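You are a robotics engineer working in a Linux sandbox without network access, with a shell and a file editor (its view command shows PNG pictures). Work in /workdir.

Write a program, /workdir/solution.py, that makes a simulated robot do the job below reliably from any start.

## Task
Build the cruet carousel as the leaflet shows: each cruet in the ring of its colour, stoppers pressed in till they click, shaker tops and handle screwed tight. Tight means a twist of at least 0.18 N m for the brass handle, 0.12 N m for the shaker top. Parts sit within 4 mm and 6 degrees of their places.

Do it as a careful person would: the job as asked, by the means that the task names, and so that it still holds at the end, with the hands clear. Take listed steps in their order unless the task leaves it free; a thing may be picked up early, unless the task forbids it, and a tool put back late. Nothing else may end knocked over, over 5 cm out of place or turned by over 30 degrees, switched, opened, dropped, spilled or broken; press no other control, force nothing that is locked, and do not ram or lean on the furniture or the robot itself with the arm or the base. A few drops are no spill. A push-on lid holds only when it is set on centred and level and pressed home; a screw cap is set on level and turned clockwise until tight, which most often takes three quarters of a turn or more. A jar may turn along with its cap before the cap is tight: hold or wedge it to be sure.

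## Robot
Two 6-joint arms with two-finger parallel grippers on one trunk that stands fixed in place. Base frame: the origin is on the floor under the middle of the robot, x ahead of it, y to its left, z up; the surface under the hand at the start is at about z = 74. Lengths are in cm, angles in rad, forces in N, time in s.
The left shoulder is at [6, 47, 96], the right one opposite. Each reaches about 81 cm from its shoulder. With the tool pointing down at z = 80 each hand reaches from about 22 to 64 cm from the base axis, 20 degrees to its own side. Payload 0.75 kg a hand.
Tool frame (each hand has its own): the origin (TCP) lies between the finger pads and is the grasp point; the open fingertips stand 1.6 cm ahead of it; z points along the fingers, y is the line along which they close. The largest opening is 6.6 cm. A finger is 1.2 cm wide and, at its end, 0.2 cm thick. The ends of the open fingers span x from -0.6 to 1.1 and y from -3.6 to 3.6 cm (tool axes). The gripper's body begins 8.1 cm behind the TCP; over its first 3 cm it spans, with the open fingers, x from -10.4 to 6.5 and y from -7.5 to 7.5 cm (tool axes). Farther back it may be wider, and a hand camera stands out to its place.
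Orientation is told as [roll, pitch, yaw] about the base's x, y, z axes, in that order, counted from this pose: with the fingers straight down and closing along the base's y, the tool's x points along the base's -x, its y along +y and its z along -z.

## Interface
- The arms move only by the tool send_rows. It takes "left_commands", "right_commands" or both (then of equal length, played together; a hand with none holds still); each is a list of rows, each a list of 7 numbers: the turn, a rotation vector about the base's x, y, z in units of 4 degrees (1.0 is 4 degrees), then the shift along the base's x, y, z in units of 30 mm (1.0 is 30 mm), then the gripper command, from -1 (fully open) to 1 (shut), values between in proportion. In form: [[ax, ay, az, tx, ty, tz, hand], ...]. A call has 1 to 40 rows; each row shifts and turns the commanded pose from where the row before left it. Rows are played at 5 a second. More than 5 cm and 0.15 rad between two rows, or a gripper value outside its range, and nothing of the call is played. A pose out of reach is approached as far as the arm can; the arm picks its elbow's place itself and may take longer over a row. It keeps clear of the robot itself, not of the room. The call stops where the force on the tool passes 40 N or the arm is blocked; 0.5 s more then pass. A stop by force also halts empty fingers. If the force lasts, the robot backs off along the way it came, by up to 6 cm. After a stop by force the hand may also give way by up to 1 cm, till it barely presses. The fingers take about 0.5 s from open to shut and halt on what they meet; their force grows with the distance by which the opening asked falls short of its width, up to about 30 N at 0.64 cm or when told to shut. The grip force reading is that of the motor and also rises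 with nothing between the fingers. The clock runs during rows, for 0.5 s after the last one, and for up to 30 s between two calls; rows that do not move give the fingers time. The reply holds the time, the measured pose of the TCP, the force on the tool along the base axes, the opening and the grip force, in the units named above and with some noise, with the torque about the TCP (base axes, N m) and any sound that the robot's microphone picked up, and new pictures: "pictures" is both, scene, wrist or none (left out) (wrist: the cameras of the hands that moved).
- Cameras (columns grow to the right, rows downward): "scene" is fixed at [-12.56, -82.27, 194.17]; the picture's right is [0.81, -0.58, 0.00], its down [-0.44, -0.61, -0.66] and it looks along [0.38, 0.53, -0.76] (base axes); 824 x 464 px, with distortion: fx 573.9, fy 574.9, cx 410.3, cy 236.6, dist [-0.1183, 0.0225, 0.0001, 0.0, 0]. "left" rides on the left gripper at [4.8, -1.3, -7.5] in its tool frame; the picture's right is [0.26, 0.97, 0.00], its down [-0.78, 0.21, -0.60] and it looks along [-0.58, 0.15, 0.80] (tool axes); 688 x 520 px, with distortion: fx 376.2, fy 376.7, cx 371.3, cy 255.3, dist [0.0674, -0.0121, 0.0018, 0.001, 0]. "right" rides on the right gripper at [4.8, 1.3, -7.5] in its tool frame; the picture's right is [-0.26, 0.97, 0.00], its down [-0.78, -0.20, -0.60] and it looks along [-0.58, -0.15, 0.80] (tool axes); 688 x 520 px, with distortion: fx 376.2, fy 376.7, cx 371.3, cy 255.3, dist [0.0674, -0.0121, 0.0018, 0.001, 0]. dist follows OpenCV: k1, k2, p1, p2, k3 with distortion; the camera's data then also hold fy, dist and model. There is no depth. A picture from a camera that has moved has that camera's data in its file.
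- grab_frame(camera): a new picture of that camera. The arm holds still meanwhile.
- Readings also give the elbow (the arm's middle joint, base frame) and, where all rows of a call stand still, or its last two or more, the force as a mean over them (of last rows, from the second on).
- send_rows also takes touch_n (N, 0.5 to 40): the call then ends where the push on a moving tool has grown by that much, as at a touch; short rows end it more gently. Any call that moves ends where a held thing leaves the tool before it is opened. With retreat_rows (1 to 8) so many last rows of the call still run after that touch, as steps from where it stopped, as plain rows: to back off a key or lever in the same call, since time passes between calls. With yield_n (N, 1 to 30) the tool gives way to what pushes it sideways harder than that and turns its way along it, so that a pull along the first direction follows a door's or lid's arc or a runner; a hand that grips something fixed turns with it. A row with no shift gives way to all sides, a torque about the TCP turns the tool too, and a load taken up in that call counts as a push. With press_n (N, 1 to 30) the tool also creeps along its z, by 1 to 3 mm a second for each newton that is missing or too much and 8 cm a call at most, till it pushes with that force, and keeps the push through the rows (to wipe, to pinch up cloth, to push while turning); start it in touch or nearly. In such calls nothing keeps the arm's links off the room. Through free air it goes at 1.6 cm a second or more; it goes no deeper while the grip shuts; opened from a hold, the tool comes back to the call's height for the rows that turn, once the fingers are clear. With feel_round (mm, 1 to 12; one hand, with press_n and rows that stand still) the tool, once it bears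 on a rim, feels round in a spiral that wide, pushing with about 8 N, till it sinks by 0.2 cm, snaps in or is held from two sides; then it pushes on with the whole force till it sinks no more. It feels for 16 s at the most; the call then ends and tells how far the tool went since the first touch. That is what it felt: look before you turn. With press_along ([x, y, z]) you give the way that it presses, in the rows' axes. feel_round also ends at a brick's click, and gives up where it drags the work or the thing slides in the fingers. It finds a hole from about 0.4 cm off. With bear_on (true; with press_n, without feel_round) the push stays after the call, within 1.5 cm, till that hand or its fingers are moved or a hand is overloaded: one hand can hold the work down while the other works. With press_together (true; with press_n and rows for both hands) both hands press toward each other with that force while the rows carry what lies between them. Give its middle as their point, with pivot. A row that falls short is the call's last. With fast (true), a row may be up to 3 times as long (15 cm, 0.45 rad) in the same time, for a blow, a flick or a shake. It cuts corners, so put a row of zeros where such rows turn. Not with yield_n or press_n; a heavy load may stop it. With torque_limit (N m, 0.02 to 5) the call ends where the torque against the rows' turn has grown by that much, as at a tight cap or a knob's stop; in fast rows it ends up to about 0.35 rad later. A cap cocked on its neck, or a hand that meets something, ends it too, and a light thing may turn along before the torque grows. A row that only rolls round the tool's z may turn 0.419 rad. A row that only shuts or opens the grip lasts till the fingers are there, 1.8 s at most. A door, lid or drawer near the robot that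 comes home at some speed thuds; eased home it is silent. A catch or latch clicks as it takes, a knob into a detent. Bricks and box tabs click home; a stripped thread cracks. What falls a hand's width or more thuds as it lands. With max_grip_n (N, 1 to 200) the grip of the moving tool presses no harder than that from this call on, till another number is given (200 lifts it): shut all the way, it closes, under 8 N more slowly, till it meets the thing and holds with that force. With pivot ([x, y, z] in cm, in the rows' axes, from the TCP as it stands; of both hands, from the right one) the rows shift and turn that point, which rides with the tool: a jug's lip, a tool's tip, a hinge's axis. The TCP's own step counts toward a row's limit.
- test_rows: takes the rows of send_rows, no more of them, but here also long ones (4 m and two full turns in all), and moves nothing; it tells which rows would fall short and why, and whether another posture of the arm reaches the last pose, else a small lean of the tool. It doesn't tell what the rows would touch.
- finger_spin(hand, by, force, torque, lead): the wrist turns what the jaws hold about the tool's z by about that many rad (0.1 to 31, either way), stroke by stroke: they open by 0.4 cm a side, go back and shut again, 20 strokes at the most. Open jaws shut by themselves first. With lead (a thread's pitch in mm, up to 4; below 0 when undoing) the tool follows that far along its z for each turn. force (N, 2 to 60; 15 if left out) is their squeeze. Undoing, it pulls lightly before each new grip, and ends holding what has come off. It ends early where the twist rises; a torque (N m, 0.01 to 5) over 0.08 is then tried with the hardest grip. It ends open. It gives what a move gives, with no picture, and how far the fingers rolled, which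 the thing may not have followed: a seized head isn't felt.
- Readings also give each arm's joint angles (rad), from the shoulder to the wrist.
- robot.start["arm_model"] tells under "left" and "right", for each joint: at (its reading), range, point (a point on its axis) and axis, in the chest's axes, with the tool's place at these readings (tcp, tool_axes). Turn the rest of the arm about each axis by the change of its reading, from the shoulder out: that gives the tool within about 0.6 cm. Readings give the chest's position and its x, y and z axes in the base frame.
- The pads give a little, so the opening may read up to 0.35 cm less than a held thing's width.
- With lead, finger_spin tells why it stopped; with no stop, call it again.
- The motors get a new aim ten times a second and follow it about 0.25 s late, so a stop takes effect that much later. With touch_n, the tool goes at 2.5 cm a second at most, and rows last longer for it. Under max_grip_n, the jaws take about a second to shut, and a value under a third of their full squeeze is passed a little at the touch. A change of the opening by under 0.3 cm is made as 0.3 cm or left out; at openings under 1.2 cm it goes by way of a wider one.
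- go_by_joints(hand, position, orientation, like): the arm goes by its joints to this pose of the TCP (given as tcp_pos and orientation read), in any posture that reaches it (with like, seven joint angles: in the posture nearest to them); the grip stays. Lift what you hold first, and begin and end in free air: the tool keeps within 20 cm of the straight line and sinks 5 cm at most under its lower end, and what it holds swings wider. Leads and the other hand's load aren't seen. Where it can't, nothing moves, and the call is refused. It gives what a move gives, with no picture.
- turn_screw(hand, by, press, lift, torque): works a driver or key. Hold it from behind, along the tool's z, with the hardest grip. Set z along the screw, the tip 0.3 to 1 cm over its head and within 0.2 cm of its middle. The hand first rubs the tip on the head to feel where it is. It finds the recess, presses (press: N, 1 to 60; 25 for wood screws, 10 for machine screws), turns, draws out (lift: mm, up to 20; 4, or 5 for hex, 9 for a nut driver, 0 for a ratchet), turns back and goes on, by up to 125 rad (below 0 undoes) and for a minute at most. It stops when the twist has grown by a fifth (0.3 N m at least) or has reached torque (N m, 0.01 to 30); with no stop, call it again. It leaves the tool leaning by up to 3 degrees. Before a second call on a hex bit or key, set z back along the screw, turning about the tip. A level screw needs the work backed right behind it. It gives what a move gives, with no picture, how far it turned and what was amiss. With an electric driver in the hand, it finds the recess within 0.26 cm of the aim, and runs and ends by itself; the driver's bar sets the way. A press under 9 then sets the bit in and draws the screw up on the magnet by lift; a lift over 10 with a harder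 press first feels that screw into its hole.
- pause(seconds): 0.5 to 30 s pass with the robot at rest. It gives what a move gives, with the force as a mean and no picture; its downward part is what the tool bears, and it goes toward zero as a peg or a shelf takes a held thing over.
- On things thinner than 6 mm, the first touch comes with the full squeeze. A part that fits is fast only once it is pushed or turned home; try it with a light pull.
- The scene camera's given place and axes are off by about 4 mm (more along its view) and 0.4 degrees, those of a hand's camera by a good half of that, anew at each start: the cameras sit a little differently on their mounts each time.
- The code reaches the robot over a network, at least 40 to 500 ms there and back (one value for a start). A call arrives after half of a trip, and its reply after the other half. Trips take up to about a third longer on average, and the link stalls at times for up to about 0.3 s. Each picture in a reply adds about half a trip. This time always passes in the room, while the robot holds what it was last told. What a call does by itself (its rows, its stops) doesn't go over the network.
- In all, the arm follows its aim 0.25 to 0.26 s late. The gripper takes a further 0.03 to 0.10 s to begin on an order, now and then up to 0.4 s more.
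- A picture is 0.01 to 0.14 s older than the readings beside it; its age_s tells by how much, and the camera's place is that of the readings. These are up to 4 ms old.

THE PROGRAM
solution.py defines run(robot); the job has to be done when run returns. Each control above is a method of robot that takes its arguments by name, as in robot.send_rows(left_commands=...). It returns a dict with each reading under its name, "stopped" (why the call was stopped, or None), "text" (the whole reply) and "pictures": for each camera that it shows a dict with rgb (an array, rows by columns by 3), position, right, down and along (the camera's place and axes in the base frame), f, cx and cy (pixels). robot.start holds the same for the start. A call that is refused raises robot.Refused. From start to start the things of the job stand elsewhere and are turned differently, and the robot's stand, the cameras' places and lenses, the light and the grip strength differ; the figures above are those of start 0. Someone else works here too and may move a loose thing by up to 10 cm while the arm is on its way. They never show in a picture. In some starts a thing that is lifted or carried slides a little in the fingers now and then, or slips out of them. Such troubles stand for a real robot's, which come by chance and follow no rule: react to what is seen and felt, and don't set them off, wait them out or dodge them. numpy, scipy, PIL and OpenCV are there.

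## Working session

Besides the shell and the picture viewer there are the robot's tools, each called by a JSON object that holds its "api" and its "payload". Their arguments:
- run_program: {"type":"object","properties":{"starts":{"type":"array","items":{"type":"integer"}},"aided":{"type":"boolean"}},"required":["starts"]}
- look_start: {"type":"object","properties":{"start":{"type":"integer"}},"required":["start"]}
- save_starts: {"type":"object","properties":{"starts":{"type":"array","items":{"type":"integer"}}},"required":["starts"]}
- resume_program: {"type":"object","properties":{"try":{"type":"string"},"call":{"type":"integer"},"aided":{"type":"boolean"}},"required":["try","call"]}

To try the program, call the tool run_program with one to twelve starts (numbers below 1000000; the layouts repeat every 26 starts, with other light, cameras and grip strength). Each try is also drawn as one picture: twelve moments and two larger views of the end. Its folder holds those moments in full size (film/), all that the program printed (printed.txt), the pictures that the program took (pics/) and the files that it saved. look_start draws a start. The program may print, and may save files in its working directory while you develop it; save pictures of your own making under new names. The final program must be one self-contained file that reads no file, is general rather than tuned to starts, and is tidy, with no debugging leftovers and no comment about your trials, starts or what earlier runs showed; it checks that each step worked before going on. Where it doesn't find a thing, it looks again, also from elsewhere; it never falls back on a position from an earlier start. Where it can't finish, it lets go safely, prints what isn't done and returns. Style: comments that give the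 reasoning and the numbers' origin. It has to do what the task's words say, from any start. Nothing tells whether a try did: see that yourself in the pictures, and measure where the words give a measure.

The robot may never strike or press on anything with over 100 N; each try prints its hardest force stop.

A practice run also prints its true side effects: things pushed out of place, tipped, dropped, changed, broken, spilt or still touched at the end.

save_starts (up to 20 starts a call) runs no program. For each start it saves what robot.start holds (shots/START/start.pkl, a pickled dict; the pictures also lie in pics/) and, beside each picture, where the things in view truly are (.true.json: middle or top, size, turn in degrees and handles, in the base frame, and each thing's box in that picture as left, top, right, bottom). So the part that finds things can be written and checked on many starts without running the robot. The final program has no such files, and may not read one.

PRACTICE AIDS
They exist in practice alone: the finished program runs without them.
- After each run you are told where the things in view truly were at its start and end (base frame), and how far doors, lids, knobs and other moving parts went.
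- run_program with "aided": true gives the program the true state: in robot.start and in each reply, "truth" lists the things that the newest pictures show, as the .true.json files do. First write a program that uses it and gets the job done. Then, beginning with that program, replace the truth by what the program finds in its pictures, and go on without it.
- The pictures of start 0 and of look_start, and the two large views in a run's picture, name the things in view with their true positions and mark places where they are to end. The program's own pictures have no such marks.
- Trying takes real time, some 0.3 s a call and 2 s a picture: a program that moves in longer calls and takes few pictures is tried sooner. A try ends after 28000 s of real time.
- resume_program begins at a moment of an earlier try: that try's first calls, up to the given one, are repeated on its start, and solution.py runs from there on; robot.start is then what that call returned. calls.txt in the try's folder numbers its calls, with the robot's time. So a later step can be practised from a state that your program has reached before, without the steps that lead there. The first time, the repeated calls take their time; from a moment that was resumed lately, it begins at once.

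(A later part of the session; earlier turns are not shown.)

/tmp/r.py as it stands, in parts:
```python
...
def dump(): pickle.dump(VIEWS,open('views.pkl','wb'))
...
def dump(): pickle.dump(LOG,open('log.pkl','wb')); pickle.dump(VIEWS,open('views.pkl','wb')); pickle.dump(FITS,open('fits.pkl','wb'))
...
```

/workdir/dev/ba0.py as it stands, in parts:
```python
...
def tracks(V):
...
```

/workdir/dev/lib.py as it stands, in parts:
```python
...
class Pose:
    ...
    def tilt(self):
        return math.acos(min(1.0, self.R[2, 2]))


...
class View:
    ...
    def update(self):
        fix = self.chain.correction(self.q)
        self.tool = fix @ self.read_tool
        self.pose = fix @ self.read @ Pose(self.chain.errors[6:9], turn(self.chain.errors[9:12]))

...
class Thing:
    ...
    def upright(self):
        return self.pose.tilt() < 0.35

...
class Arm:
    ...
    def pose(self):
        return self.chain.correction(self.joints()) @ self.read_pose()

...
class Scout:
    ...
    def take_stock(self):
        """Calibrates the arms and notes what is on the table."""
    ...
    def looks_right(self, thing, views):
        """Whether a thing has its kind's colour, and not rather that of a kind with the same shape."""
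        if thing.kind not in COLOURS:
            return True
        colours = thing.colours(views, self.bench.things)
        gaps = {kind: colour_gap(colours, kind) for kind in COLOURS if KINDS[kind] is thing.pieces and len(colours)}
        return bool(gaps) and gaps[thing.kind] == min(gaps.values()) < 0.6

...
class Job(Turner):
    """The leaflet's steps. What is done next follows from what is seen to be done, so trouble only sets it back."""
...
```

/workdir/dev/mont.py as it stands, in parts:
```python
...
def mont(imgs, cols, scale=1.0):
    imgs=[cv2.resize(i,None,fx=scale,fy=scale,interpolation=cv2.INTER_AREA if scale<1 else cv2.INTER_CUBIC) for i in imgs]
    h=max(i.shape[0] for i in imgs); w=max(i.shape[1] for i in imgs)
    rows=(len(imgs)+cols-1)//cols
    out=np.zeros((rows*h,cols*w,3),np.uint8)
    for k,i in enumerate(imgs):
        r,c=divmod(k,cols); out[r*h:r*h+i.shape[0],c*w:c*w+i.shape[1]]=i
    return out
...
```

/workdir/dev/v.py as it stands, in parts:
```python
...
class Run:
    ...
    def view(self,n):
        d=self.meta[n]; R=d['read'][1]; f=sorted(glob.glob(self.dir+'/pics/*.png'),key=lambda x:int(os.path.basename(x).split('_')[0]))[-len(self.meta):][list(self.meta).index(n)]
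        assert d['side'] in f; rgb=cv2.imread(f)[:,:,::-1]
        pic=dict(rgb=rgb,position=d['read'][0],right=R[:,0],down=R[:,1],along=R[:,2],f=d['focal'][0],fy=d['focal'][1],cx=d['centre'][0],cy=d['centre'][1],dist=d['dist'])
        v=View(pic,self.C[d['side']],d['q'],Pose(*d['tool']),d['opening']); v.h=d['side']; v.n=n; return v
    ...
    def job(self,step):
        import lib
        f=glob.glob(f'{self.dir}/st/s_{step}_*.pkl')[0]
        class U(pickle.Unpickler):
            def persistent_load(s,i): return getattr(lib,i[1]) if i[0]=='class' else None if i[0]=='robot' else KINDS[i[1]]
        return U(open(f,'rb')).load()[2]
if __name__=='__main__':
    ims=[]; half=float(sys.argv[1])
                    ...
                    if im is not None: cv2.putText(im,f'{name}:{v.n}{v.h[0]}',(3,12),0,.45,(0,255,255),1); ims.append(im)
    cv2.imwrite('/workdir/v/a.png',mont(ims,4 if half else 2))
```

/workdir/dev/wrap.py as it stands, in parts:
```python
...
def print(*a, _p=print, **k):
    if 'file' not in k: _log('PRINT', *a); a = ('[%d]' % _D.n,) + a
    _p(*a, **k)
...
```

```bash
cd /workdir; cat src/j_scout.py src/f_find.py
```

```text
# Where the left camera looks (x, y on the table), from how far, and the hand's yaw and lean; the right
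# one does the mirror image. Each place shows from several sides, and the wrist's postures differ
# enough to tell the joints' errors apart.
SURVEY = [(40, 46, 30, 0.0, -0.1), (57, 47, 31, 0.4, 0.15), (53, 33, 31, 0.9, 0.35), (37, 24, 28, 0.5, -0.2),
          (63, 27, 33, -0.2, 0.25), (36, 36, 28, -0.6, -0.25), (46, 28, 29, -1.0, 0.0), (52, 18, 31, -1.5, 0.35),
          (64, 6, 42, -0.5, 0.6), (49, 4, 31, -0.8, 0.25), (36, 6, 31, -1.1, 0.1), (58, 14, 36, 0.0, 0.4)]
AREA = np.array([[18.0, -68.0], [84.0, 66.0]])  # all of the table that the hands can work on
DECKS = {"foot": 1.55, "cage": 1.0, "platter": 1.0}  # the discs, and how thick they are
# Shares of a part's edges that show: chance gives up to a third, and never close to a half.
LIKELY, SURE = 0.35, 0.45


class Scout:
    """Finds the parts, and what else stands on the table."""

    def __init__(self, bench):
        self.bench = bench
        self.lost_at = None  # where a part went missing last
        self.looks = 0

    def survey(self):
        """Pictures of the whole table. The hands go through their stations in opposite order, so they never meet."""
        arms, views = self.bench.arms, []
        for stations in zip(SURVEY, SURVEY[::-1]):
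            rows = {}
            for arm, (x, y, distance, yaw, lean) in zip(arms, stations):
                goal = arm.facing(np.array([x, arm.sign * y, TABLE]), distance, arm.sign * yaw, lean)
                rows[arm] = arm.rows_for(arm.path_through([arm.must_reach(goal)], 4.5))
            stopped = self.bench.link.send(rows)
            if stopped:
                raise Trouble(stopped)
            views += [arm.look() for arm in arms]
        return views

    def take_stock(self):
        """Calibrates the arms and notes what is on the table."""
        bench, chains, views = self.bench, [arm.chain for arm in self.bench.arms], self.survey()
        bench.forget()
        for chain in chains:
            pixels = [view.smooth[::6, ::6].reshape(-1, 3) for view in views if view.chain is chain]
            chain.white = np.percentile(np.concatenate(pixels), 98, axis=0)
        tracks = feature_tracks(views)
        calibrate(views, chains, tracks)
        # The discs are large enough to be found while heights are still unsure by half a centimetre.
        chart = Chart(views, *AREA, 0.15)
        for kind in DECKS:
            rest = Pose(UP * (TABLE if kind == "foot" else TRAY))
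            trials = candidates(chart, kind, rest, self.free(chart, 5.0), 2)
            shares = {t: fit([([t], (0.5, 0.5, 0, 0, 0, 0.05))], views, bench.things, (6, 4, 3))[t] for t in trials}
            if not trials:
                raise Trouble("the %s was not found" % kind)
            bench.things.append(max(trials, key=shares.get))
        calibrate(views, chains, tracks, bench.things, 5)
        self.find_trays(Chart(views, *AREA, 0.2))
        self.find_bystanders(tracks[4])
        for tray in bench.trays:  # now that it is known where they are, their corners get a look from above
            views = views + self.views_around(tray.pose.p, [(-10, 8), (11, 9), (11, -9), (-10, -8)], 31.0)
        chart = self.chart_of_table(views)
        # Those that are hardest to mistake go first, and bar their places to the others.
        for kind in ("chilli", "salt", "pepper", "soy", "vinegar", "handle", "lid", "top", "collar", "stopper", "ball"):
            self.spot(chart, kind, COUNTS[kind])
        sharp = [thing for thing in bench.things if thing.upright() and thing.kind in (*DECKS, *CRUETS, "collar")]
        calibrate(views, chains, tracks, sharp, 4)
        for thing in bench.things:
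            fit([([thing], (0.1, 0.1, 0, 0, 0, 0.02))], views, bench.things, (2,))

    def find_trays(self, chart):
        """The trays lie to the left and the right, the strip that holds the balls in the left one."""
        bench, points = self.bench, chart.points(0.0)
        for sign in (1.0, -1.0):
            score, tray = find_plate(chart, (16.7, 15.5), 1.5, 75.2, sign * points[..., 1] > 12.0)
            if score < 0.3:
                raise Trouble("the trays were not found")
            bench.trays.append(tray)
            floor = np.array([(x, y, 0.0) for x in np.linspace(-14, 14, 8) for y in np.linspace(-13, 13, 8)])
            bench.add_fixtures(tray.pose.apply(floor), 3.0, TRAY)
            bench.add_fixtures(tray.border(0.4, 0.25)[0], 0.35, 75.25)  # the walls are 4 mm thick
        score, strip = find_plate(chart, (1.6, 13.5), 0.0, 75.05, bench.trays[0].outside(points) < 0)
        if score > 0.5:
            bench.add_fixtures(strip.pose.apply(np.outer(np.linspace(-12.3, 12.3, 25), [0, 1, 0])), 1.65, 75.05)

    def find_bystanders(self, points):
        """Makes obstacles of the leaflet and whatever else carries clusters of features above the table."""
        bench = self.bench
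        strange = (points[:, 2] > 76.0) & (points[:, 0] > 30.0) & (points[:, 0] < 95.0)
        for tray in bench.trays:
            strange &= tray.outside(points) > 1.0
        for thing in bench.things:
            strange &= thing.away(points) > thing.radius + 2.0
        points = points[strange]
        points = points[cKDTree(points).query_ball_point(points, 2.5, return_length=True) >= 5]
        points = points[np.argsort(-points[:, 2])]
        points = points[np.unique(np.round(points[:, :2] / 2.0), axis=0, return_index=True)[1]]
        bench.add_fixtures(points, 2.0, points[:, 2] + 1.5)

    def free(self, chart, radius, *left_out):
        """The chart's places at which a part of this radius would not overlap a known one."""
        free = np.ones((len(chart.xs), len(chart.ys)), bool)
        for thing in self.bench.things:
            if thing not in left_out:
                x, y, _ = thing.middle()
                free &= np.hypot(chart.xs[:, None] - x, chart.ys - y) > thing.radius + radius - 0.6
        return free

    def grounds(self, chart, radius, on_decks):
        """The levels that a part may rest on, the likeliest first, each with its free places."""
        points, free = chart.points(0.0), self.free(chart, radius)
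        outside = np.min([tray.outside(points) for tray in self.bench.trays], axis=0)
        grounds = [(TRAY, free & (outside < 0.5 - radius)), (TABLE, free & (outside > radius - 0.5))]
        discs = [thing for thing in self.bench.things if thing.kind in DECKS]
        for disc in discs if on_decks else ():
            places = self.free(chart, radius, *discs) & (disc.away(points) < disc.radius)
            grounds.append((disc.pose.p[2] + DECKS[disc.kind], places))
        return [(level, places) for level, places in grounds if places.any()]

    def looks_right(self, thing, views):
        """Whether a thing has its kind's colour, and not rather that of a kind with the same shape."""
        if thing.kind not in COLOURS:
            return True
        colours = thing.colours(views, self.bench.things)
        gaps = {kind: colour_gap(colours, kind) for kind in COLOURS if KINDS[kind] is thing.pieces and len(colours)}
        return bool(gaps) and gaps[thing.kind] == min(gaps.values()) < 0.6

    def spot(self, chart, kind, count, on_decks=False):
        """Adds up to count things of a kind that the chart shows and that are not yet known; returns them."""
        bench, shares = self.bench, {}
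        radius = KINDS[kind][0][0].radius
        for rest, (level, free) in itertools.product(rests(kind), self.grounds(chart, radius, on_decks)):
            for thing in candidates(chart, kind, rest.shifted(UP * level), free, count + 3):
                # A lying one's yaw is known to 8 degrees only.
                reaches = (4, 2, 2) if thing.upright() else (8, 5, 3, 2, 2)
                share = fit([([thing], (0.2, 0.2, 0, 0, 0, 0.2))], chart.views, bench.things, reaches)[thing]
                rivals = [t for t in shares if t.away(thing.middle()) < 1.5 * radius]
                # A scrap of edge proves nothing: a single view of the smallest part has some 25 points.
                if (share > max([LIKELY] + [shares[t] for t in rivals]) and self.looks_right(thing, chart.views)
                        and sum(len(thing.outline(view, bench.things)[0]) for view in chart.views) > 20):
                    shares = {**{t: s for t, s in shares.items() if t not in rivals}, thing: share}
            if sum(share > SURE for share in shares.values()) >= count:
                break
        found = sorted(shares, key=shares.get, reverse=True)[:count]
        bench.things += found
        return found

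    def chart_of_table(self, views):
        middles = np.array([tray.pose.p[:2] for tray in self.bench.trays])
        return Chart(views, middles.min(axis=0) - 24.0, middles.max(axis=0) + 22.0)

    def views_around(self, point, offsets, distance=28.0):
        """Pictures from above of the places at these offsets from a point.

        The yaw goes on by the golden section from picture to picture, so a second look never repeats the first.
        """
        views = []
        for x, y in offsets:
            place = np.array([point[0] + x, point[1] + y, TRAY])
            views += self.bench.view_of(place, distance, 1.3 * (self.looks * 0.382 % 1 - 0.5))
            self.looks += 1
        return views

    def searches(self, near):
        """Charts from new pictures: of the surroundings of a place, if one is given, then of the whole table."""
        views = []
        if near is not None:
            views += self.views_around(near, [(4, 0), (-4, 6), (-4, -6), (-9, 0)])
            yield Chart(views, near[:2] - 16.0, near[:2] + 16.0)
        left, right = (tray.pose.p for tray in self.bench.trays)
        for middle in (left, (left + right) / 2, right):
            views += self.views_around(middle, [(7, 8), (-13, 8), (-4, 0), (-13, -8), (7, -8)])
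        yield self.chart_of_table(views)

    def miss(self, thing):
        self.bench.things.remove(thing)
        self.lost_at = thing.middle()

    def find(self, kinds):
        """Searches for one more part for each entry of a list of kinds."""
        for chart in self.searches(self.lost_at) if kinds else ():
            kinds = [kind for kind in kinds if not self.spot(chart, kind, 1, on_decks=True)]
            if not kinds:
                break


def calibrate(views, chains, tracks, things=(), rounds=12):
    """Finds both arms' reading errors from the feature tracks and, once found, the parts' edges.

    The features tie the views together; the parts, which stand at known heights, fix the rest.
    Returns the share of the features that fit.
    """
    prior, each = np.tile(Chain.SPREAD, len(chains)) ** -2.0, len(Chain.SPREAD)
    for k in range(rounds):
        H, g, follow, share = feature_equations(views, chains, tracks, 1.5 if things else max(1.5, 40 * 0.6 ** k))
        H, g = H + np.diag(prior), g + prior * np.concatenate([chain.errors for chain in chains])
        solutions = []
        for thing in things:
            rows = [np.zeros((0, len(g) + 4))]
            for view in views:
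                J, offset, weight, points = edge_equations(thing, view, things, max(2.0, 6.0 - 1.5 * k))
                by_error = np.zeros((len(J), len(g)))
                first = each * chains.index(view.chain)
                by_camera = -np.c_[J[:, :3], np.cross(points - view.pose.p, J[:, :3])]
                by_error[:, first:first + each] = by_camera @ view.by_errors()
                # Neighbouring edge points err alike: a part counts for some 40 of them in a view.
                weight = weight * 40.0 / (40.0 + weight.sum()) / 0.5 ** 2
                rows.append(np.c_[J[:, [0, 1, 5]], by_error, -offset] * np.sqrt(weight)[:, None])
            A = np.concatenate(rows)
            N = A.T @ A
            solved = np.linalg.solve(N[:3, :3] + np.diag([1.0, 1.0, 100.0]), N[:3, 3:])
            N = N[3:, 3:] - N[3:, :3] @ solved
            H, g = H + N[:-1, :-1], g + N[:-1, -1]
            solutions.append(solved)
        step = -np.linalg.solve(H, g)
        follow(step)
        for thing, solved in zip(things, solutions):
            x, y, spin = -solved @ np.r_[step, 1.0]
            thing.pose = thing.pose.moved(np.array([x, y, 0, 0, 0, spin]))
        for i, chain in enumerate(chains):
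            chain.errors += step[each * i:each * i + each]
        for view in views:
            view.update()
    return share


class Chart:
    """A patch of the table as the views show it from above, level by level."""

    def __init__(self, views, low, high, cell=0.1):
        self.views, self.cell = views, cell
        self.xs, self.ys = (np.arange(a, b, cell) for a, b in zip(low, high))
        self.fields = {}

    def points(self, z, stride=1):
        x, y = np.meshgrid(self.xs[::stride], self.ys[::stride], indexing="ij")
        return np.stack([x, y, np.full(x.shape, z)], axis=-1)

    def from_above(self, view, z):
        """A view redrawn on the level z: (slices of the chart, colours, weights); None if it shows none of it."""
        coarse = self.points(z, 8)
        pixels = view.project(coarse).astype(np.float32)
        rise = view.pose.p - coarse
        far = np.linalg.norm(rise, axis=-1)
        # Far and slanting parts of a view are too coarse to count.
        steep, near = np.clip(2.5 * (rise[..., 2] / far - 0.35), 0, 1), np.clip((50 - far) / 20, 0, 1)
        weight = view.clear_at(pixels) * steep * near
        i, j = np.nonzero(weight)
        if len(i) < 4 or i.min() == i.max() or j.min() == j.max():
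            return None
        part = np.s_[i.min():i.max() + 1, j.min():j.max() + 1]
        size = (8 * (j.max() - j.min()), 8 * (i.max() - i.min()))
        pixels, weight = (cv2.warpAffine(a[part].astype(np.float32), np.diag([8.0, 8.0, 1.0])[:2], size)
                          for a in (pixels, weight))
        colours = cv2.remap(view.smooth, pixels, None, cv2.INTER_LINEAR).astype(np.float32)
        return np.s_[8 * i.min():8 * i.max(), 8 * j.min():8 * j.max()], colours, weight * view.clear_at(pixels)

    def field(self, z):
        """The mean direction of edges on a level: cosine and sine of twice their normal's angle, by their strength.

        Edges that truly lie on the level agree between the views; all others average out.
        """
        z = round(z, 1)
        if z not in self.fields:
            total = np.zeros((3, len(self.xs), len(self.ys)), np.float32)
            for view in self.views:
                drawn = self.from_above(view, z)
                if drawn:
                    part, colours, weight = drawn
                    root = np.sqrt(colours + 15.0)  # as in edge_strength
                    gx, gy = (cv2.Sobel(root, cv2.CV_32F, *order) for order in ((0, 1), (1, 0)))
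                    xx, yy, xy = (np.einsum("ijk,ijk->ij", a, b) for a, b in ((gx, gx), (gy, gy), (gx, gy)))
                    total[:, part[0], part[1]] += weight * np.array([xx - yy, 2 * xy, xx + yy + 1.5]) / (xx + yy + 1.5)
            self.fields[z] = (total[:2] / (total[2] + 0.15)).astype(np.float16)
        return self.fields[z]

    def match(self, points, tangents):
        """How well edges through these points, with x and y counted from each place of the chart, show (up to 1)."""
        n = int(np.abs(points[:, :2]).max() / self.cell) + 3
        cells = np.round(points[:, :2] / self.cell).astype(int) + n
        twice = 2 * np.arctan2(tangents[:, 0], -tangents[:, 1])
        score = np.zeros((len(self.xs), len(self.ys)), np.float32)
        for z in np.unique(points[:, 2].round(1)):
            own = points[:, 2].round(1) == z
            for field, part in zip(self.field(z), (np.cos, np.sin)):
                kernel = np.zeros((2 * n + 1, 2 * n + 1), np.float32)
                np.add.at(kernel, tuple(cells[own].T), part(twice[own]) / len(points))
                score += cv2.filter2D(field.astype(np.float32), -1, cv2.GaussianBlur(kernel, (0, 0), 0.7),
                                      borderType=cv2.BORDER_CONSTANT)
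        return score

    def glints(self, z):
        """How far small white spots on a level stand out from their surroundings, as a share of white."""
        total = np.zeros((2, len(self.xs), len(self.ys)), np.float32)
        disc = cv2.getStructuringElement(cv2.MORPH_ELLIPSE, (int(1.1 / self.cell),) * 2)
        for view in self.views:
            drawn = self.from_above(view, z)
            if drawn:
                part, colours, weight = drawn
                pale = (colours / view.chain.white).min(axis=2).astype(np.float32)
                spots = cv2.morphologyEx(pale, cv2.MORPH_TOPHAT, disc)
                total[:, part[0], part[1]] += weight * np.array([spots, np.ones_like(spots)])
        return total[0] / (total[1] + 0.15)

    def peaks(self, score, count):
        """The cells of the highest scores that lie at least 1.2 cm apart."""
        cells, score, n = [], score.copy(), int(1.2 / self.cell)
        for _ in range(count):
            i, j = np.unravel_index(score.argmax(), score.shape)
            cells.append((i, j))
            score[max(i - n, 0):i + n + 1, max(j - n, 0):j + n + 1] = -1
        return cells


# The circles (radius, height) by which each kind is first spotted from above.
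MARKS = {
    "foot": [(5.32, 1.55), (3.89, 1.55), (8.5, 1.0)],
    "cage": [(6.1, 1.0), (0.65, 1.87)],
    "platter": [(9.8, 0.95), (1.69, 3.22)],
    "collar": [(1.4, 0.8), (0.5, 0.8)],
    "handle": [(0.78, 6.33), (1.27, 5.81)],
    "pepper": [(1.4, 6.0), (1.03, 6.0)],
    "salt": [(1.4, 6.0), (1.03, 6.0)],
    "chilli": [(2.0, 4.8), (1.64, 4.8)],
    "vinegar": [(1.08, 7.62), (0.65, 7.62)],
    "soy": [(1.08, 7.62), (0.65, 7.62)],
    "lid": [(2.0, 0.98)],
    "stopper": [(0.8, 2.58), (1.1, 2.0)],
    "top": [(1.66, 1.56)],
}


def rests(kind):
    """The poses in which a part can rest on level ground at height zero, the upright one first."""
    shape = KINDS[kind][0][0]
    poses = [Pose(np.zeros(3))]
    if kind not in ("foot", "cage", "platter", "ball"):
        section = np.r_[shape.section, shape.section * [-1, 1]]
        corners = section[ConvexHull(section).vertices]
        centre = np.array([0.0, shape.surface()[0][:, 2].mean()])
        for a, b in zip(corners, np.roll(corners, -1, axis=0)):
            nr, nz = unit((b - a)[::-1] * [1.0, -1.0])
            length = np.linalg.norm(b - a)
            if nr > 0.1 and length > 1.0 and 0.15 < (centre - a) @ (b - a) / length ** 2 < 0.85:
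                poses.append(Pose(UP * (a @ [nr, nz]), turn([0.0, math.atan2(nr, -nz), 0.0])))
        if kind not in ("collar", "lid"):  # the collar is the same either way up; the lid can't stand on its knob
            poses.append(Pose(UP * shape.height, turn([0.0, math.pi, 0.0])))
    return poses


def resting(kind, rest, place, yaw):
    """The pose of a part that rests as in rest, turned by yaw, with its middle over a place on the ground."""
    return Pose(place, turn(UP * yaw)) @ rest.shifted(-Thing(kind, rest).middle() * [1, 1, 0])


def matches(chart, thing):
    """For each yaw that matters, how well a thing at its height would show at each place of the chart."""
    rest = thing.pose
    if thing.kind == "ball":
        yield 0.0, chart.glints(rest.p[2] + 1.5)
    elif thing.upright():
        ring = np.array([heading(a) for a in np.arange(400) * math.pi / 200])
        marks = [(r * ring + UP * (rest.p[2] + z), np.cross(UP, ring)) for r, z in MARKS[thing.kind]]
        yield 0.0, chart.match(*(np.concatenate(part) for part in zip(*marks)))
    else:
        # Its edges as seen from above, as far as they run level, each put on the nearest half centimetre.
        eye = rest.local(thing.middle() + [0.1, 0.1, 60.0])
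        points, tangents = thing.pieces[0][0].edges(eye, 0.05)
        points, tangents = rest.apply(points), tangents @ rest.R.T
        keep = (np.abs(tangents[:, 2]) < 0.6) & ~thing.blocks(points, rest.apply(eye))
        points, tangents = points[keep] - thing.middle() * [1, 1, 0], tangents[keep]
        points[:, 2] = np.round(points[:, 2] * 2) / 2
        for yaw in np.arange(1 if thing.inverted() else 24) * math.pi / 12:
            yield yaw, chart.match(points @ turn(UP * yaw).T, tangents @ turn(UP * yaw).T)


def candidates(chart, kind, rest, free, count):
    """Things of a kind, resting in the pose rest, at the likeliest of the chart's free places."""
    thing = Thing(kind, rest)
    score, best_yaw = np.full(free.shape, -1.0), np.zeros(free.shape)
    for yaw, trial in matches(chart, thing):
        better = free & (trial > score)
        score[better], best_yaw[better] = trial[better], yaw
    things = []
    for i, j in chart.peaks(score, count):
        if score[i, j] > 0.15:
            things.append(Thing(kind, resting(kind, rest, [chart.xs[i], chart.ys[j], 0.0], best_yaw[i, j])))
            if len(thing.pieces) > 1:
                find_spin(things[-1], chart.views)
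    return things


def find_spin(thing, views, others=()):
    """Turns the cage or the platter about its axis until its pockets or rings lie on those of the pictures.

    It turns by half their pitch at the most, so each piece keeps its number.
    """
    pitch = 2 * math.pi / (len(thing.pieces) - 1)
    shape, offset = thing.pieces[1]
    spins = np.arange(-0.5, 0.5, 0.01) * pitch
    phi = np.arange(20) * math.pi / 10
    out = np.c_[np.cos(phi), np.sin(phi), 0 * phi]
    centres = np.array([[turn(UP * spin) @ piece[1] for piece in thing.pieces[1:]] for spin in spins])
    total, count = np.zeros(len(spins)), np.zeros(len(spins))
    for view in views:
        if view.may_show(thing.middle(), thing.size):
            # Inside a pocket or ring the colour is another than just outside.
            inner, outer = (view.project(thing.pose.apply(centres[:, :, None] + out * (shape.radius + d)
                                                          + UP * (shape.height + 1.0) / 2)) for d in (-0.45, 0.45))
            flat = inner.reshape(len(spins), -1, 2).astype(np.float32)
            clear = view.clear_at(flat) * view.clear_at(outer.reshape(flat.shape).astype(np.float32))
            change = np.linalg.norm(view.tones(inner) - view.tones(outer), axis=-1)
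            total += (np.minimum(change, 3.0).reshape(clear.shape) * clear).sum(axis=1)
            count += clear.sum(axis=1)
    thing.pose = Pose(thing.pose.p, thing.pose.R @ turn(UP * spins[np.argmax(total / (count + 10))]))


class Plate:
    """A flat rectangle with round corners that lies roughly square to the robot: a tray or the ball strip."""

    def __init__(self, pose, half, corner):
        self.pose, self.half, self.corner = pose, np.array(half), corner

    def border(self, spacing, inset=0.0):
        """Points and tangents along its straight edges."""
        points, tangents = [], []
        for axis, sign in ((0, 1), (0, -1), (1, 1), (1, -1)):
            length = self.half[1 - axis] - max(self.corner, inset)
            for t in np.linspace(-length, length, int(2 * length / spacing) + 2):
                points.append(np.eye(3)[axis] * sign * (self.half[axis] - inset) + np.eye(3)[1 - axis] * t)
                tangents.append(np.eye(3)[1 - axis])
        return self.pose.apply(points), np.array(tangents) @ self.pose.R.T

    def outside(self, points):
        """How far points lie outside it, seen from above; below zero within."""
        beyond = np.abs((points[..., :2] - self.pose.p[:2]) @ self.pose.R[:2, :2]) - self.half
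        return np.linalg.norm(np.maximum(beyond, 0), axis=-1) + np.minimum(beyond.max(axis=-1), 0)


def find_plate(chart, half, corner, z, allowed):
    """The best match for a plate with its top at z and its middle at an allowed place: (score, plate)."""
    best = (-1.0, None)
    for yaw in np.radians(np.arange(-15.0, 15.1)):
        plate = Plate(Pose(UP * z, turn(UP * yaw)), half, corner)
        score = np.where(allowed, chart.match(*plate.border(chart.cell)), -1)
        (i, j), = chart.peaks(score, 1)
        plate.pose.p[:2] = chart.xs[i], chart.ys[j]
        best = max(best, (score[i, j], plate), key=lambda b: b[0])
    return best
```

```bash
cd /workdir/dev; python - <<'E'
from v import *
R=Run('033_start93'); ns=list(R.meta)[:42]; print(ns)
J=R.job(1)
for a in J.bench.arms: print(a.side,np.degrees(a.chain.errors[:6]).round(1),a.chain.errors[6:].round(3),a.chain.white)
ims=[]
for n in ns[:26]:
    v=R.view(n)
    if v.h=='right': ims.append(cv2.putText(cv2.resize(np.ascontiguousarray(cv2.imread(sorted(glob.glob(R.dir+'/pics/*.png'),key=lambda x:int(os.path.basename(x).split('_')[0]))[-len(R.meta):][list(R.meta).index(n)])),(460,348)),str(n),(5,20),0,.6,(0,255,255),2))
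cv2.imwrite('/workdir/v/a.png',mont(ims[:12],4))
E
```

```text
[2, 3, 5, 6, 8, 9, 11, 12, 14, 15, 17, 18, 20, 21, 23, 24, 26, 27, 29, 30, 32, 33, 35, 36, 38, 40, 42, 44, 46, 48, 50, 52, 54, 56, 58, 60, 62, 64, 66, 69, 71, 73]
left [-1.   0.8 -0.3  3.6  0.6 -0.4] [ 0.06  0.24  0.36 -0.   -0.    0.    0.23  0.29 -0.43 -0.01 -0.01] [191. 174. 145.]
right [ 0.1  1.1 -0.2 -0.7 -0.  -0.5] [-0.16  0.11 -0.17  0.01 -0.   -0.   -0.24 -0.28  0.1   0.   -0.02] [191.82 178.   152.  ]
```

View /workdir/v/a.png

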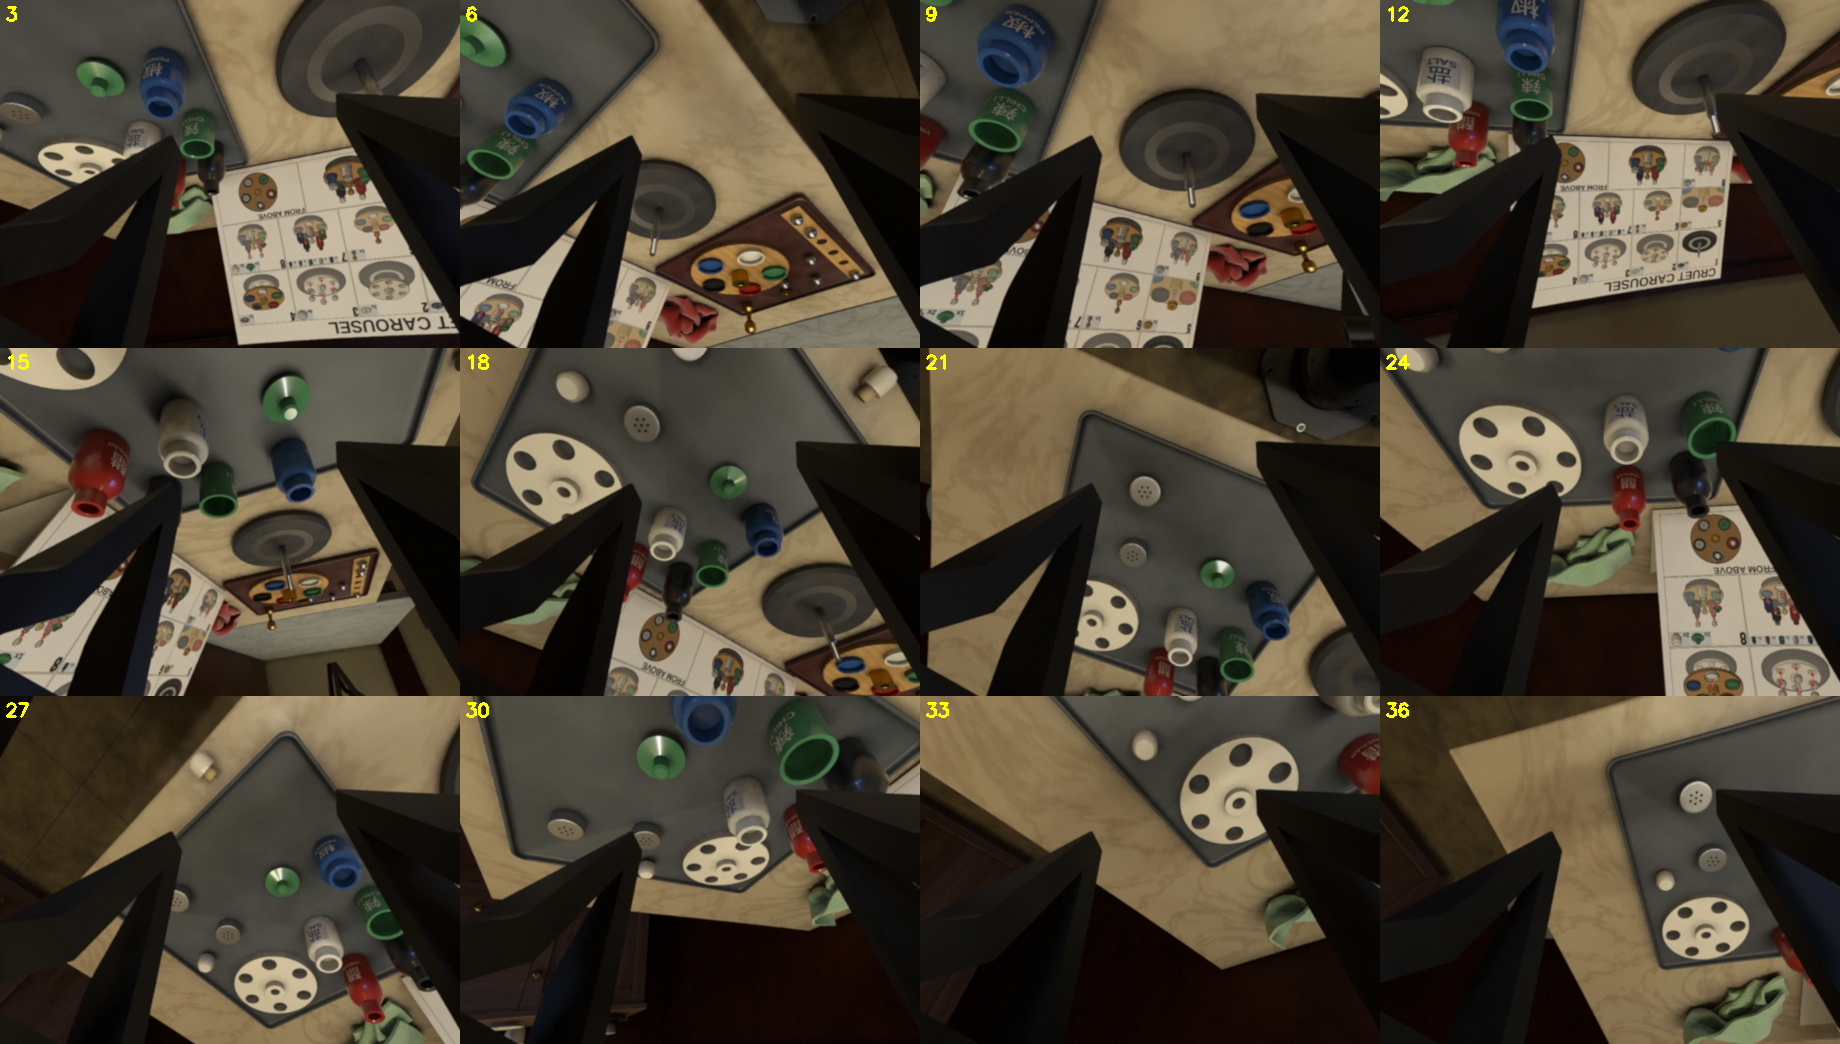

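```bash
cd /workdir/dev; cat ../src/c_calib.py; cat > z7.py <<'E'
from v import *
import lib,sys
def replay(name,verbose=True):
    R=Run(name); ns=list(R.meta); st=R.st
    class Rb: start=st; Refused=Exception
    J=Job(Rb()); 
    for a in J.bench.arms: R.C[a.side]=a.chain
    V=[R.view(n) for n in ns if n<=R.upto] if hasattr(R,'upto') else [R.view(n) for n in ns[:32]]
    rest=V[24:]
    J.scout.survey=lambda: V[:24]
    def around(p,offs,d=28):
        out=[rest.pop(0) for _ in offs if rest]
        for v in out: v.update()
        return out
    J.scout.views_around=around
    return R,J,V
if __name__=='__main__':
    R,J,V=replay(sys.argv[1].replace('.','_start'))
    cal=lib.calibrate
    def c(views,chains,tracks,things=(),rounds=12):
        r=cal(views,chains,tracks,things,rounds); print('calib share %.2f'%r,len(tracks[4]),[t.kind+str(t.pose.p) for t in things][:3])
        for ch in chains: print('  ',np.degrees(ch.errors[:6]).round(2),ch.errors[6:9],np.degrees(ch.errors[9:12]).round(2),ch.errors[12:15],np.degrees(ch.errors[15:]).round(2))
        return r
    lib.calibrate=c
    f0=lib.fit
    def f(loose,views,*a,**k):
        r=f0(loose,views,*a,**k)
        for t,x in r.items():
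            if x>.22 and t.kind!='ball' and (t.upright() or x>.3): print('   ',t.kind,t.pose.p,'%.0fdeg %.2f'%(math.degrees(t.pose.tilt()),x), J.scout.looks_right(t,views))
        return r
    lib.fit=f
    J.scout.take_stock()
    pickle.dump([(a.chain.errors,a.chain.white) for a in J.bench.arms],open('/tmp/cal.pkl','wb'))
E
time python z7.py 033.93
```

```text
def find_features(view):
    """SIFT features of a view that are clear of the fingers: (pixels, descriptors, spread in px)."""
    grey = cv2.cvtColor(view.rgb, cv2.COLOR_RGB2GRAY)
    grey = cv2.convertScaleAbs(grey, alpha=220.0 / max(np.percentile(grey, 99), 40.0))
    keys, marks = cv2.SIFT_create(1800, contrastThreshold=0.012).detectAndCompute(grey, None)
    if len(keys) < 20:
        return np.zeros((0, 2)), np.zeros((0, 128), np.float32), np.zeros(0)
    pixels = np.array([k.pt for k in keys]) - 0.25  # SIFT's doubled picture shifts them by a quarter pixel
    free = view.in_sight(view.pose.p + 30.0 * view.rays(pixels), 0.25)
    marks = np.sqrt(marks / np.maximum(marks.sum(axis=1, keepdims=True), 1.0))
    spread = 0.5 * np.clip(np.array([k.size for k in keys]) / 4, 1, 4)
    return pixels[free], marks[free], spread[free]


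def feature_tracks(views):
    """Features matched over three or more views: (view index, point index, pixel, spread, points)."""
    features = [find_features(view) for view in views]
    rays = [view.rays(f[0]) if len(f[0]) else None for view, f in zip(views, features)]
    parent = {}

    def root(key):
        while parent.setdefault(key, key) != key:
            key = parent[key]
        return key

    for i, j in ((i, j) for i in range(len(views)) for j in range(i)):
        if rays[i] is None or rays[j] is None:
            continue
        likeness = features[i][1] @ features[j][1].T
        rows = np.arange(len(likeness))
        best = likeness.argmax(axis=1)
        mutual = likeness.argmax(axis=0)[best] == rows
        first = likeness[rows, best]
        likeness[rows, best] = 0
        a = rows[mutual & (1 - first < 0.6 * (1 - likeness.max(axis=1)))]  # Lowe's ratio, squared
        if len(a) < 15:
            continue
        flat = [(r @ v.pose.R) for r, v in ((rays[i][a], views[i]), (rays[j][best[a]], views[j]))]
        flat = [f[:, :2] / f[:, 2:] for f in flat]
        agree = cv2.findEssentialMat(flat[0], flat[1], np.eye(3), cv2.RANSAC, 0.999, 1.0 / views[i].focal[0])[1]
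        if agree is not None and agree.sum() >= 12:
            for k in a[agree.ravel() > 0]:
                parent[root((i, k))] = root((j, best[k]))
    groups = {}
    for key in list(parent):
        groups.setdefault(root(key), []).append(key)
    seen, points = [], []
    for group in groups.values():
        if len(group) < 3 or len({i for i, _ in group}) < len(group):
            continue
        d = np.array([rays[i][k] for i, k in group])
        eyes = np.array([views[i].pose.p for i, _ in group])
        across = np.eye(3) - d[:, :, None] * d[:, None, :]
        if np.linalg.eigvalsh(across.sum(axis=0))[0] < 0.01:
            continue
        point = np.linalg.solve(across.sum(axis=0), np.einsum("nij,nj->i", across, eyes))
        # The readings are off by up to some 6 degrees; a ray that misses by more is a wrong match.
        if 66.0 < point[2] < 110.0 and (np.sum(unit(point - eyes) * d, axis=1) > math.cos(0.13)).all():
            seen += [(i, len(points), *features[i][0][k], features[i][2][k]) for i, k in group]
            points.append(point)
    seen = np.array(seen).reshape(-1, 5)
    return seen[:, 0].astype(int), seen[:, 1].astype(int), seen[:, 2:4], seen[:, 4], np.array(points)


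def feature_equations(views, chains, tracks, scale):
    """Normal equations (H, g) of the arms' errors from the tracks, with the points eliminated.

    Also returns a function that moves the points once the errors' step is known, and the share
    of the observations that fit. Misses beyond scale (in spreads) count less and less.
    """
    which, point, pixel, spread, points = tracks
    n, each = len(which), len(Chain.SPREAD)
    miss, by_point, by_error = np.zeros((n, 2)), np.zeros((n, 2, 3)), np.zeros((n, 2, each * len(chains)))
    for i, view in enumerate(views):
        own = np.flatnonzero(which == i)
        X = points[point[own]]
        miss[own] = view.project(X) - pixel[own]
        by_point[own] = J = view.by_point(X)
        k = each * chains.index(view.chain)
        by_error[own, :, k:k + each] = np.concatenate([-J, J @ skew(X - view.pose.p)], axis=2) @ view.by_errors()
    size = np.linalg.norm(miss, axis=1) / spread
    weight = 1 / (spread ** 2 * (1 + (size / scale) ** 2))
    gather = sparse.csr_matrix((weight, (point, np.arange(n))), shape=(len(points), n))
    both = np.concatenate([by_point, by_error, miss[:, :, None]], axis=2)
    sums = (gather @ np.einsum("nia,nib->nab", by_point, both).reshape(n, -1)).reshape(len(points), 3, -1)
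    solved = np.linalg.solve(sums[:, :, :3] + 1e-4 * np.eye(3), sums[:, :, 3:])
    rest = both[:, :, 3:].reshape(2 * n, -1)
    system = rest.T @ (rest * np.repeat(weight, 2)[:, None]) - np.einsum("pia,pib->ab", sums[:, :, 3:], solved)

    def follow(step):
        points[:] -= solved @ np.r_[step, 1.0]

    return system[:-1, :-1], system[:-1, -1], follow, float(np.mean(size < 3))
calib share 0.97 588 []
   [-1.06  0.66 -0.11  3.57  0.64 -0.44] [0.05 0.32 0.35] [ 0.06 -0.04 -0.07] [ 0.24  0.14 -0.16] [-0.15  0.05]
   [ 0.08  1.2  -0.25 -0.73 -0.03 -0.51] [-0.16  0.1  -0.15] [ 0.32 -0.22 -0.16] [-0.24 -0.14  0.16] [ 0.28 -0.05]
    platter [52.75 22.48 74.5 ] 0deg 0.29 True
calib share 0.96 588 ['foot[50.2  -1.23 74.  ]', 'cage[ 58.09 -39.1   74.5 ]', 'platter[53.11 22.56 74.5 ]']
   [-1.08  0.49 -0.16  3.5   0.66 -0.37] [0.03 0.29 0.38] [0.11 0.02 0.01] [ 0.22  0.18 -0.49] [-0.11 -0.52]
   [ 0.08  1.32 -0.29 -0.71 -0.09 -0.6 ] [-0.16  0.08 -0.15] [ 0.31 -0.21 -0.11] [-0.27 -0.17  0.46] [ 0.23 -0.39]
    chilli [ 53.92 -20.48  74.5 ] 0deg 0.26 True
    chilli [ 54.03 -27.85  74.5 ] 0deg 0.26 True
    chilli [ 45.87 -20.39  74.5 ] 0deg 0.22 False
    chilli [ 54.04 -20.43  79.3 ] 180deg 0.31 True
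    chilli [ 54.07 -27.83  79.3 ] 180deg 0.41 True
    chilli [ 45.8  -20.37  79.3 ] 180deg 0.31 False
    salt [ 45.72 -20.39  74.5 ] 0deg 0.31 False
    pepper [ 45.72 -20.39  74.5 ] 0deg 0.31 True
    soy [ 61.73 -27.9   74.5 ] 0deg 0.28 False
    soy [ 60.11 -21.08  74.5 ] 0deg 0.24 True
    vinegar [ 61.73 -27.9   74.5 ] 0deg 0.28 True
    vinegar [ 60.11 -21.08  74.5 ] 0deg 0.24 False
    lid [ 45.03 -26.8   74.5 ] 0deg 0.35 True
    top [ 38.29 -38.4   74.5 ] 0deg 0.50 True
    top [ 46.29 -37.2   74.5 ] 0deg 0.37 True
    top [ 69.98 -16.69  74.  ] 0deg 0.22 True
    top [ 38.32 -38.41  76.06] 180deg 0.34 True
    top [ 46.36 -37.19  76.06] 180deg 0.31 True
    collar [51.02 37.41 74.5 ] 0deg 0.28 True
    collar [ 29.96 -24.48  74.  ] 0deg 0.24 False
    stopper [ 47.97 -43.18  74.5 ] 0deg 0.39 True
    stopper [36.11 15.21 74.5 ] 0deg 0.24 True
    stopper [ 69.41 -17.49  74.  ] 0deg 0.27 True
    stopper [70.29  9.66 74.  ] 0deg 0.26 True
    stopper [ 49.01 -44.71  75.6 ] 90deg 0.30 True
    stopper [ 31.32 -24.38  75.1 ] 90deg 0.38 True
    stopper [ 70.38 -17.62  75.1 ] 90deg 0.35 True
calib share 0.96 588 ['foot[50.49 -1.31 74.  ]', 'cage[ 58.52 -39.29  74.5 ]', 'platter[53.31 22.45 74.5 ]']
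   [-0.96  0.84 -0.28  3.56  0.65 -0.39] [0.06 0.24 0.36] [-0.03 -0.1   0.03] [ 0.23  0.29 -0.43] [-0.41 -0.87]
   [ 0.15  1.11 -0.25 -0.75 -0.   -0.47] [-0.16  0.11 -0.16] [ 0.29 -0.22 -0.17] [-0.24 -0.28  0.1 ] [ 0.12 -0.92]
    foot [50.51 -1.32 74.  ] 0deg 0.53 True
    cage [ 58.51 -39.28  74.5 ] 0deg 0.53 True
    platter [53.33 22.46 74.5 ] 0deg 0.40 True
    stopper [ 47.98 -43.17  74.5 ] 0deg 0.23 True
real	1m28.760s
user	1m40.237s
sys	0m0.996s
```

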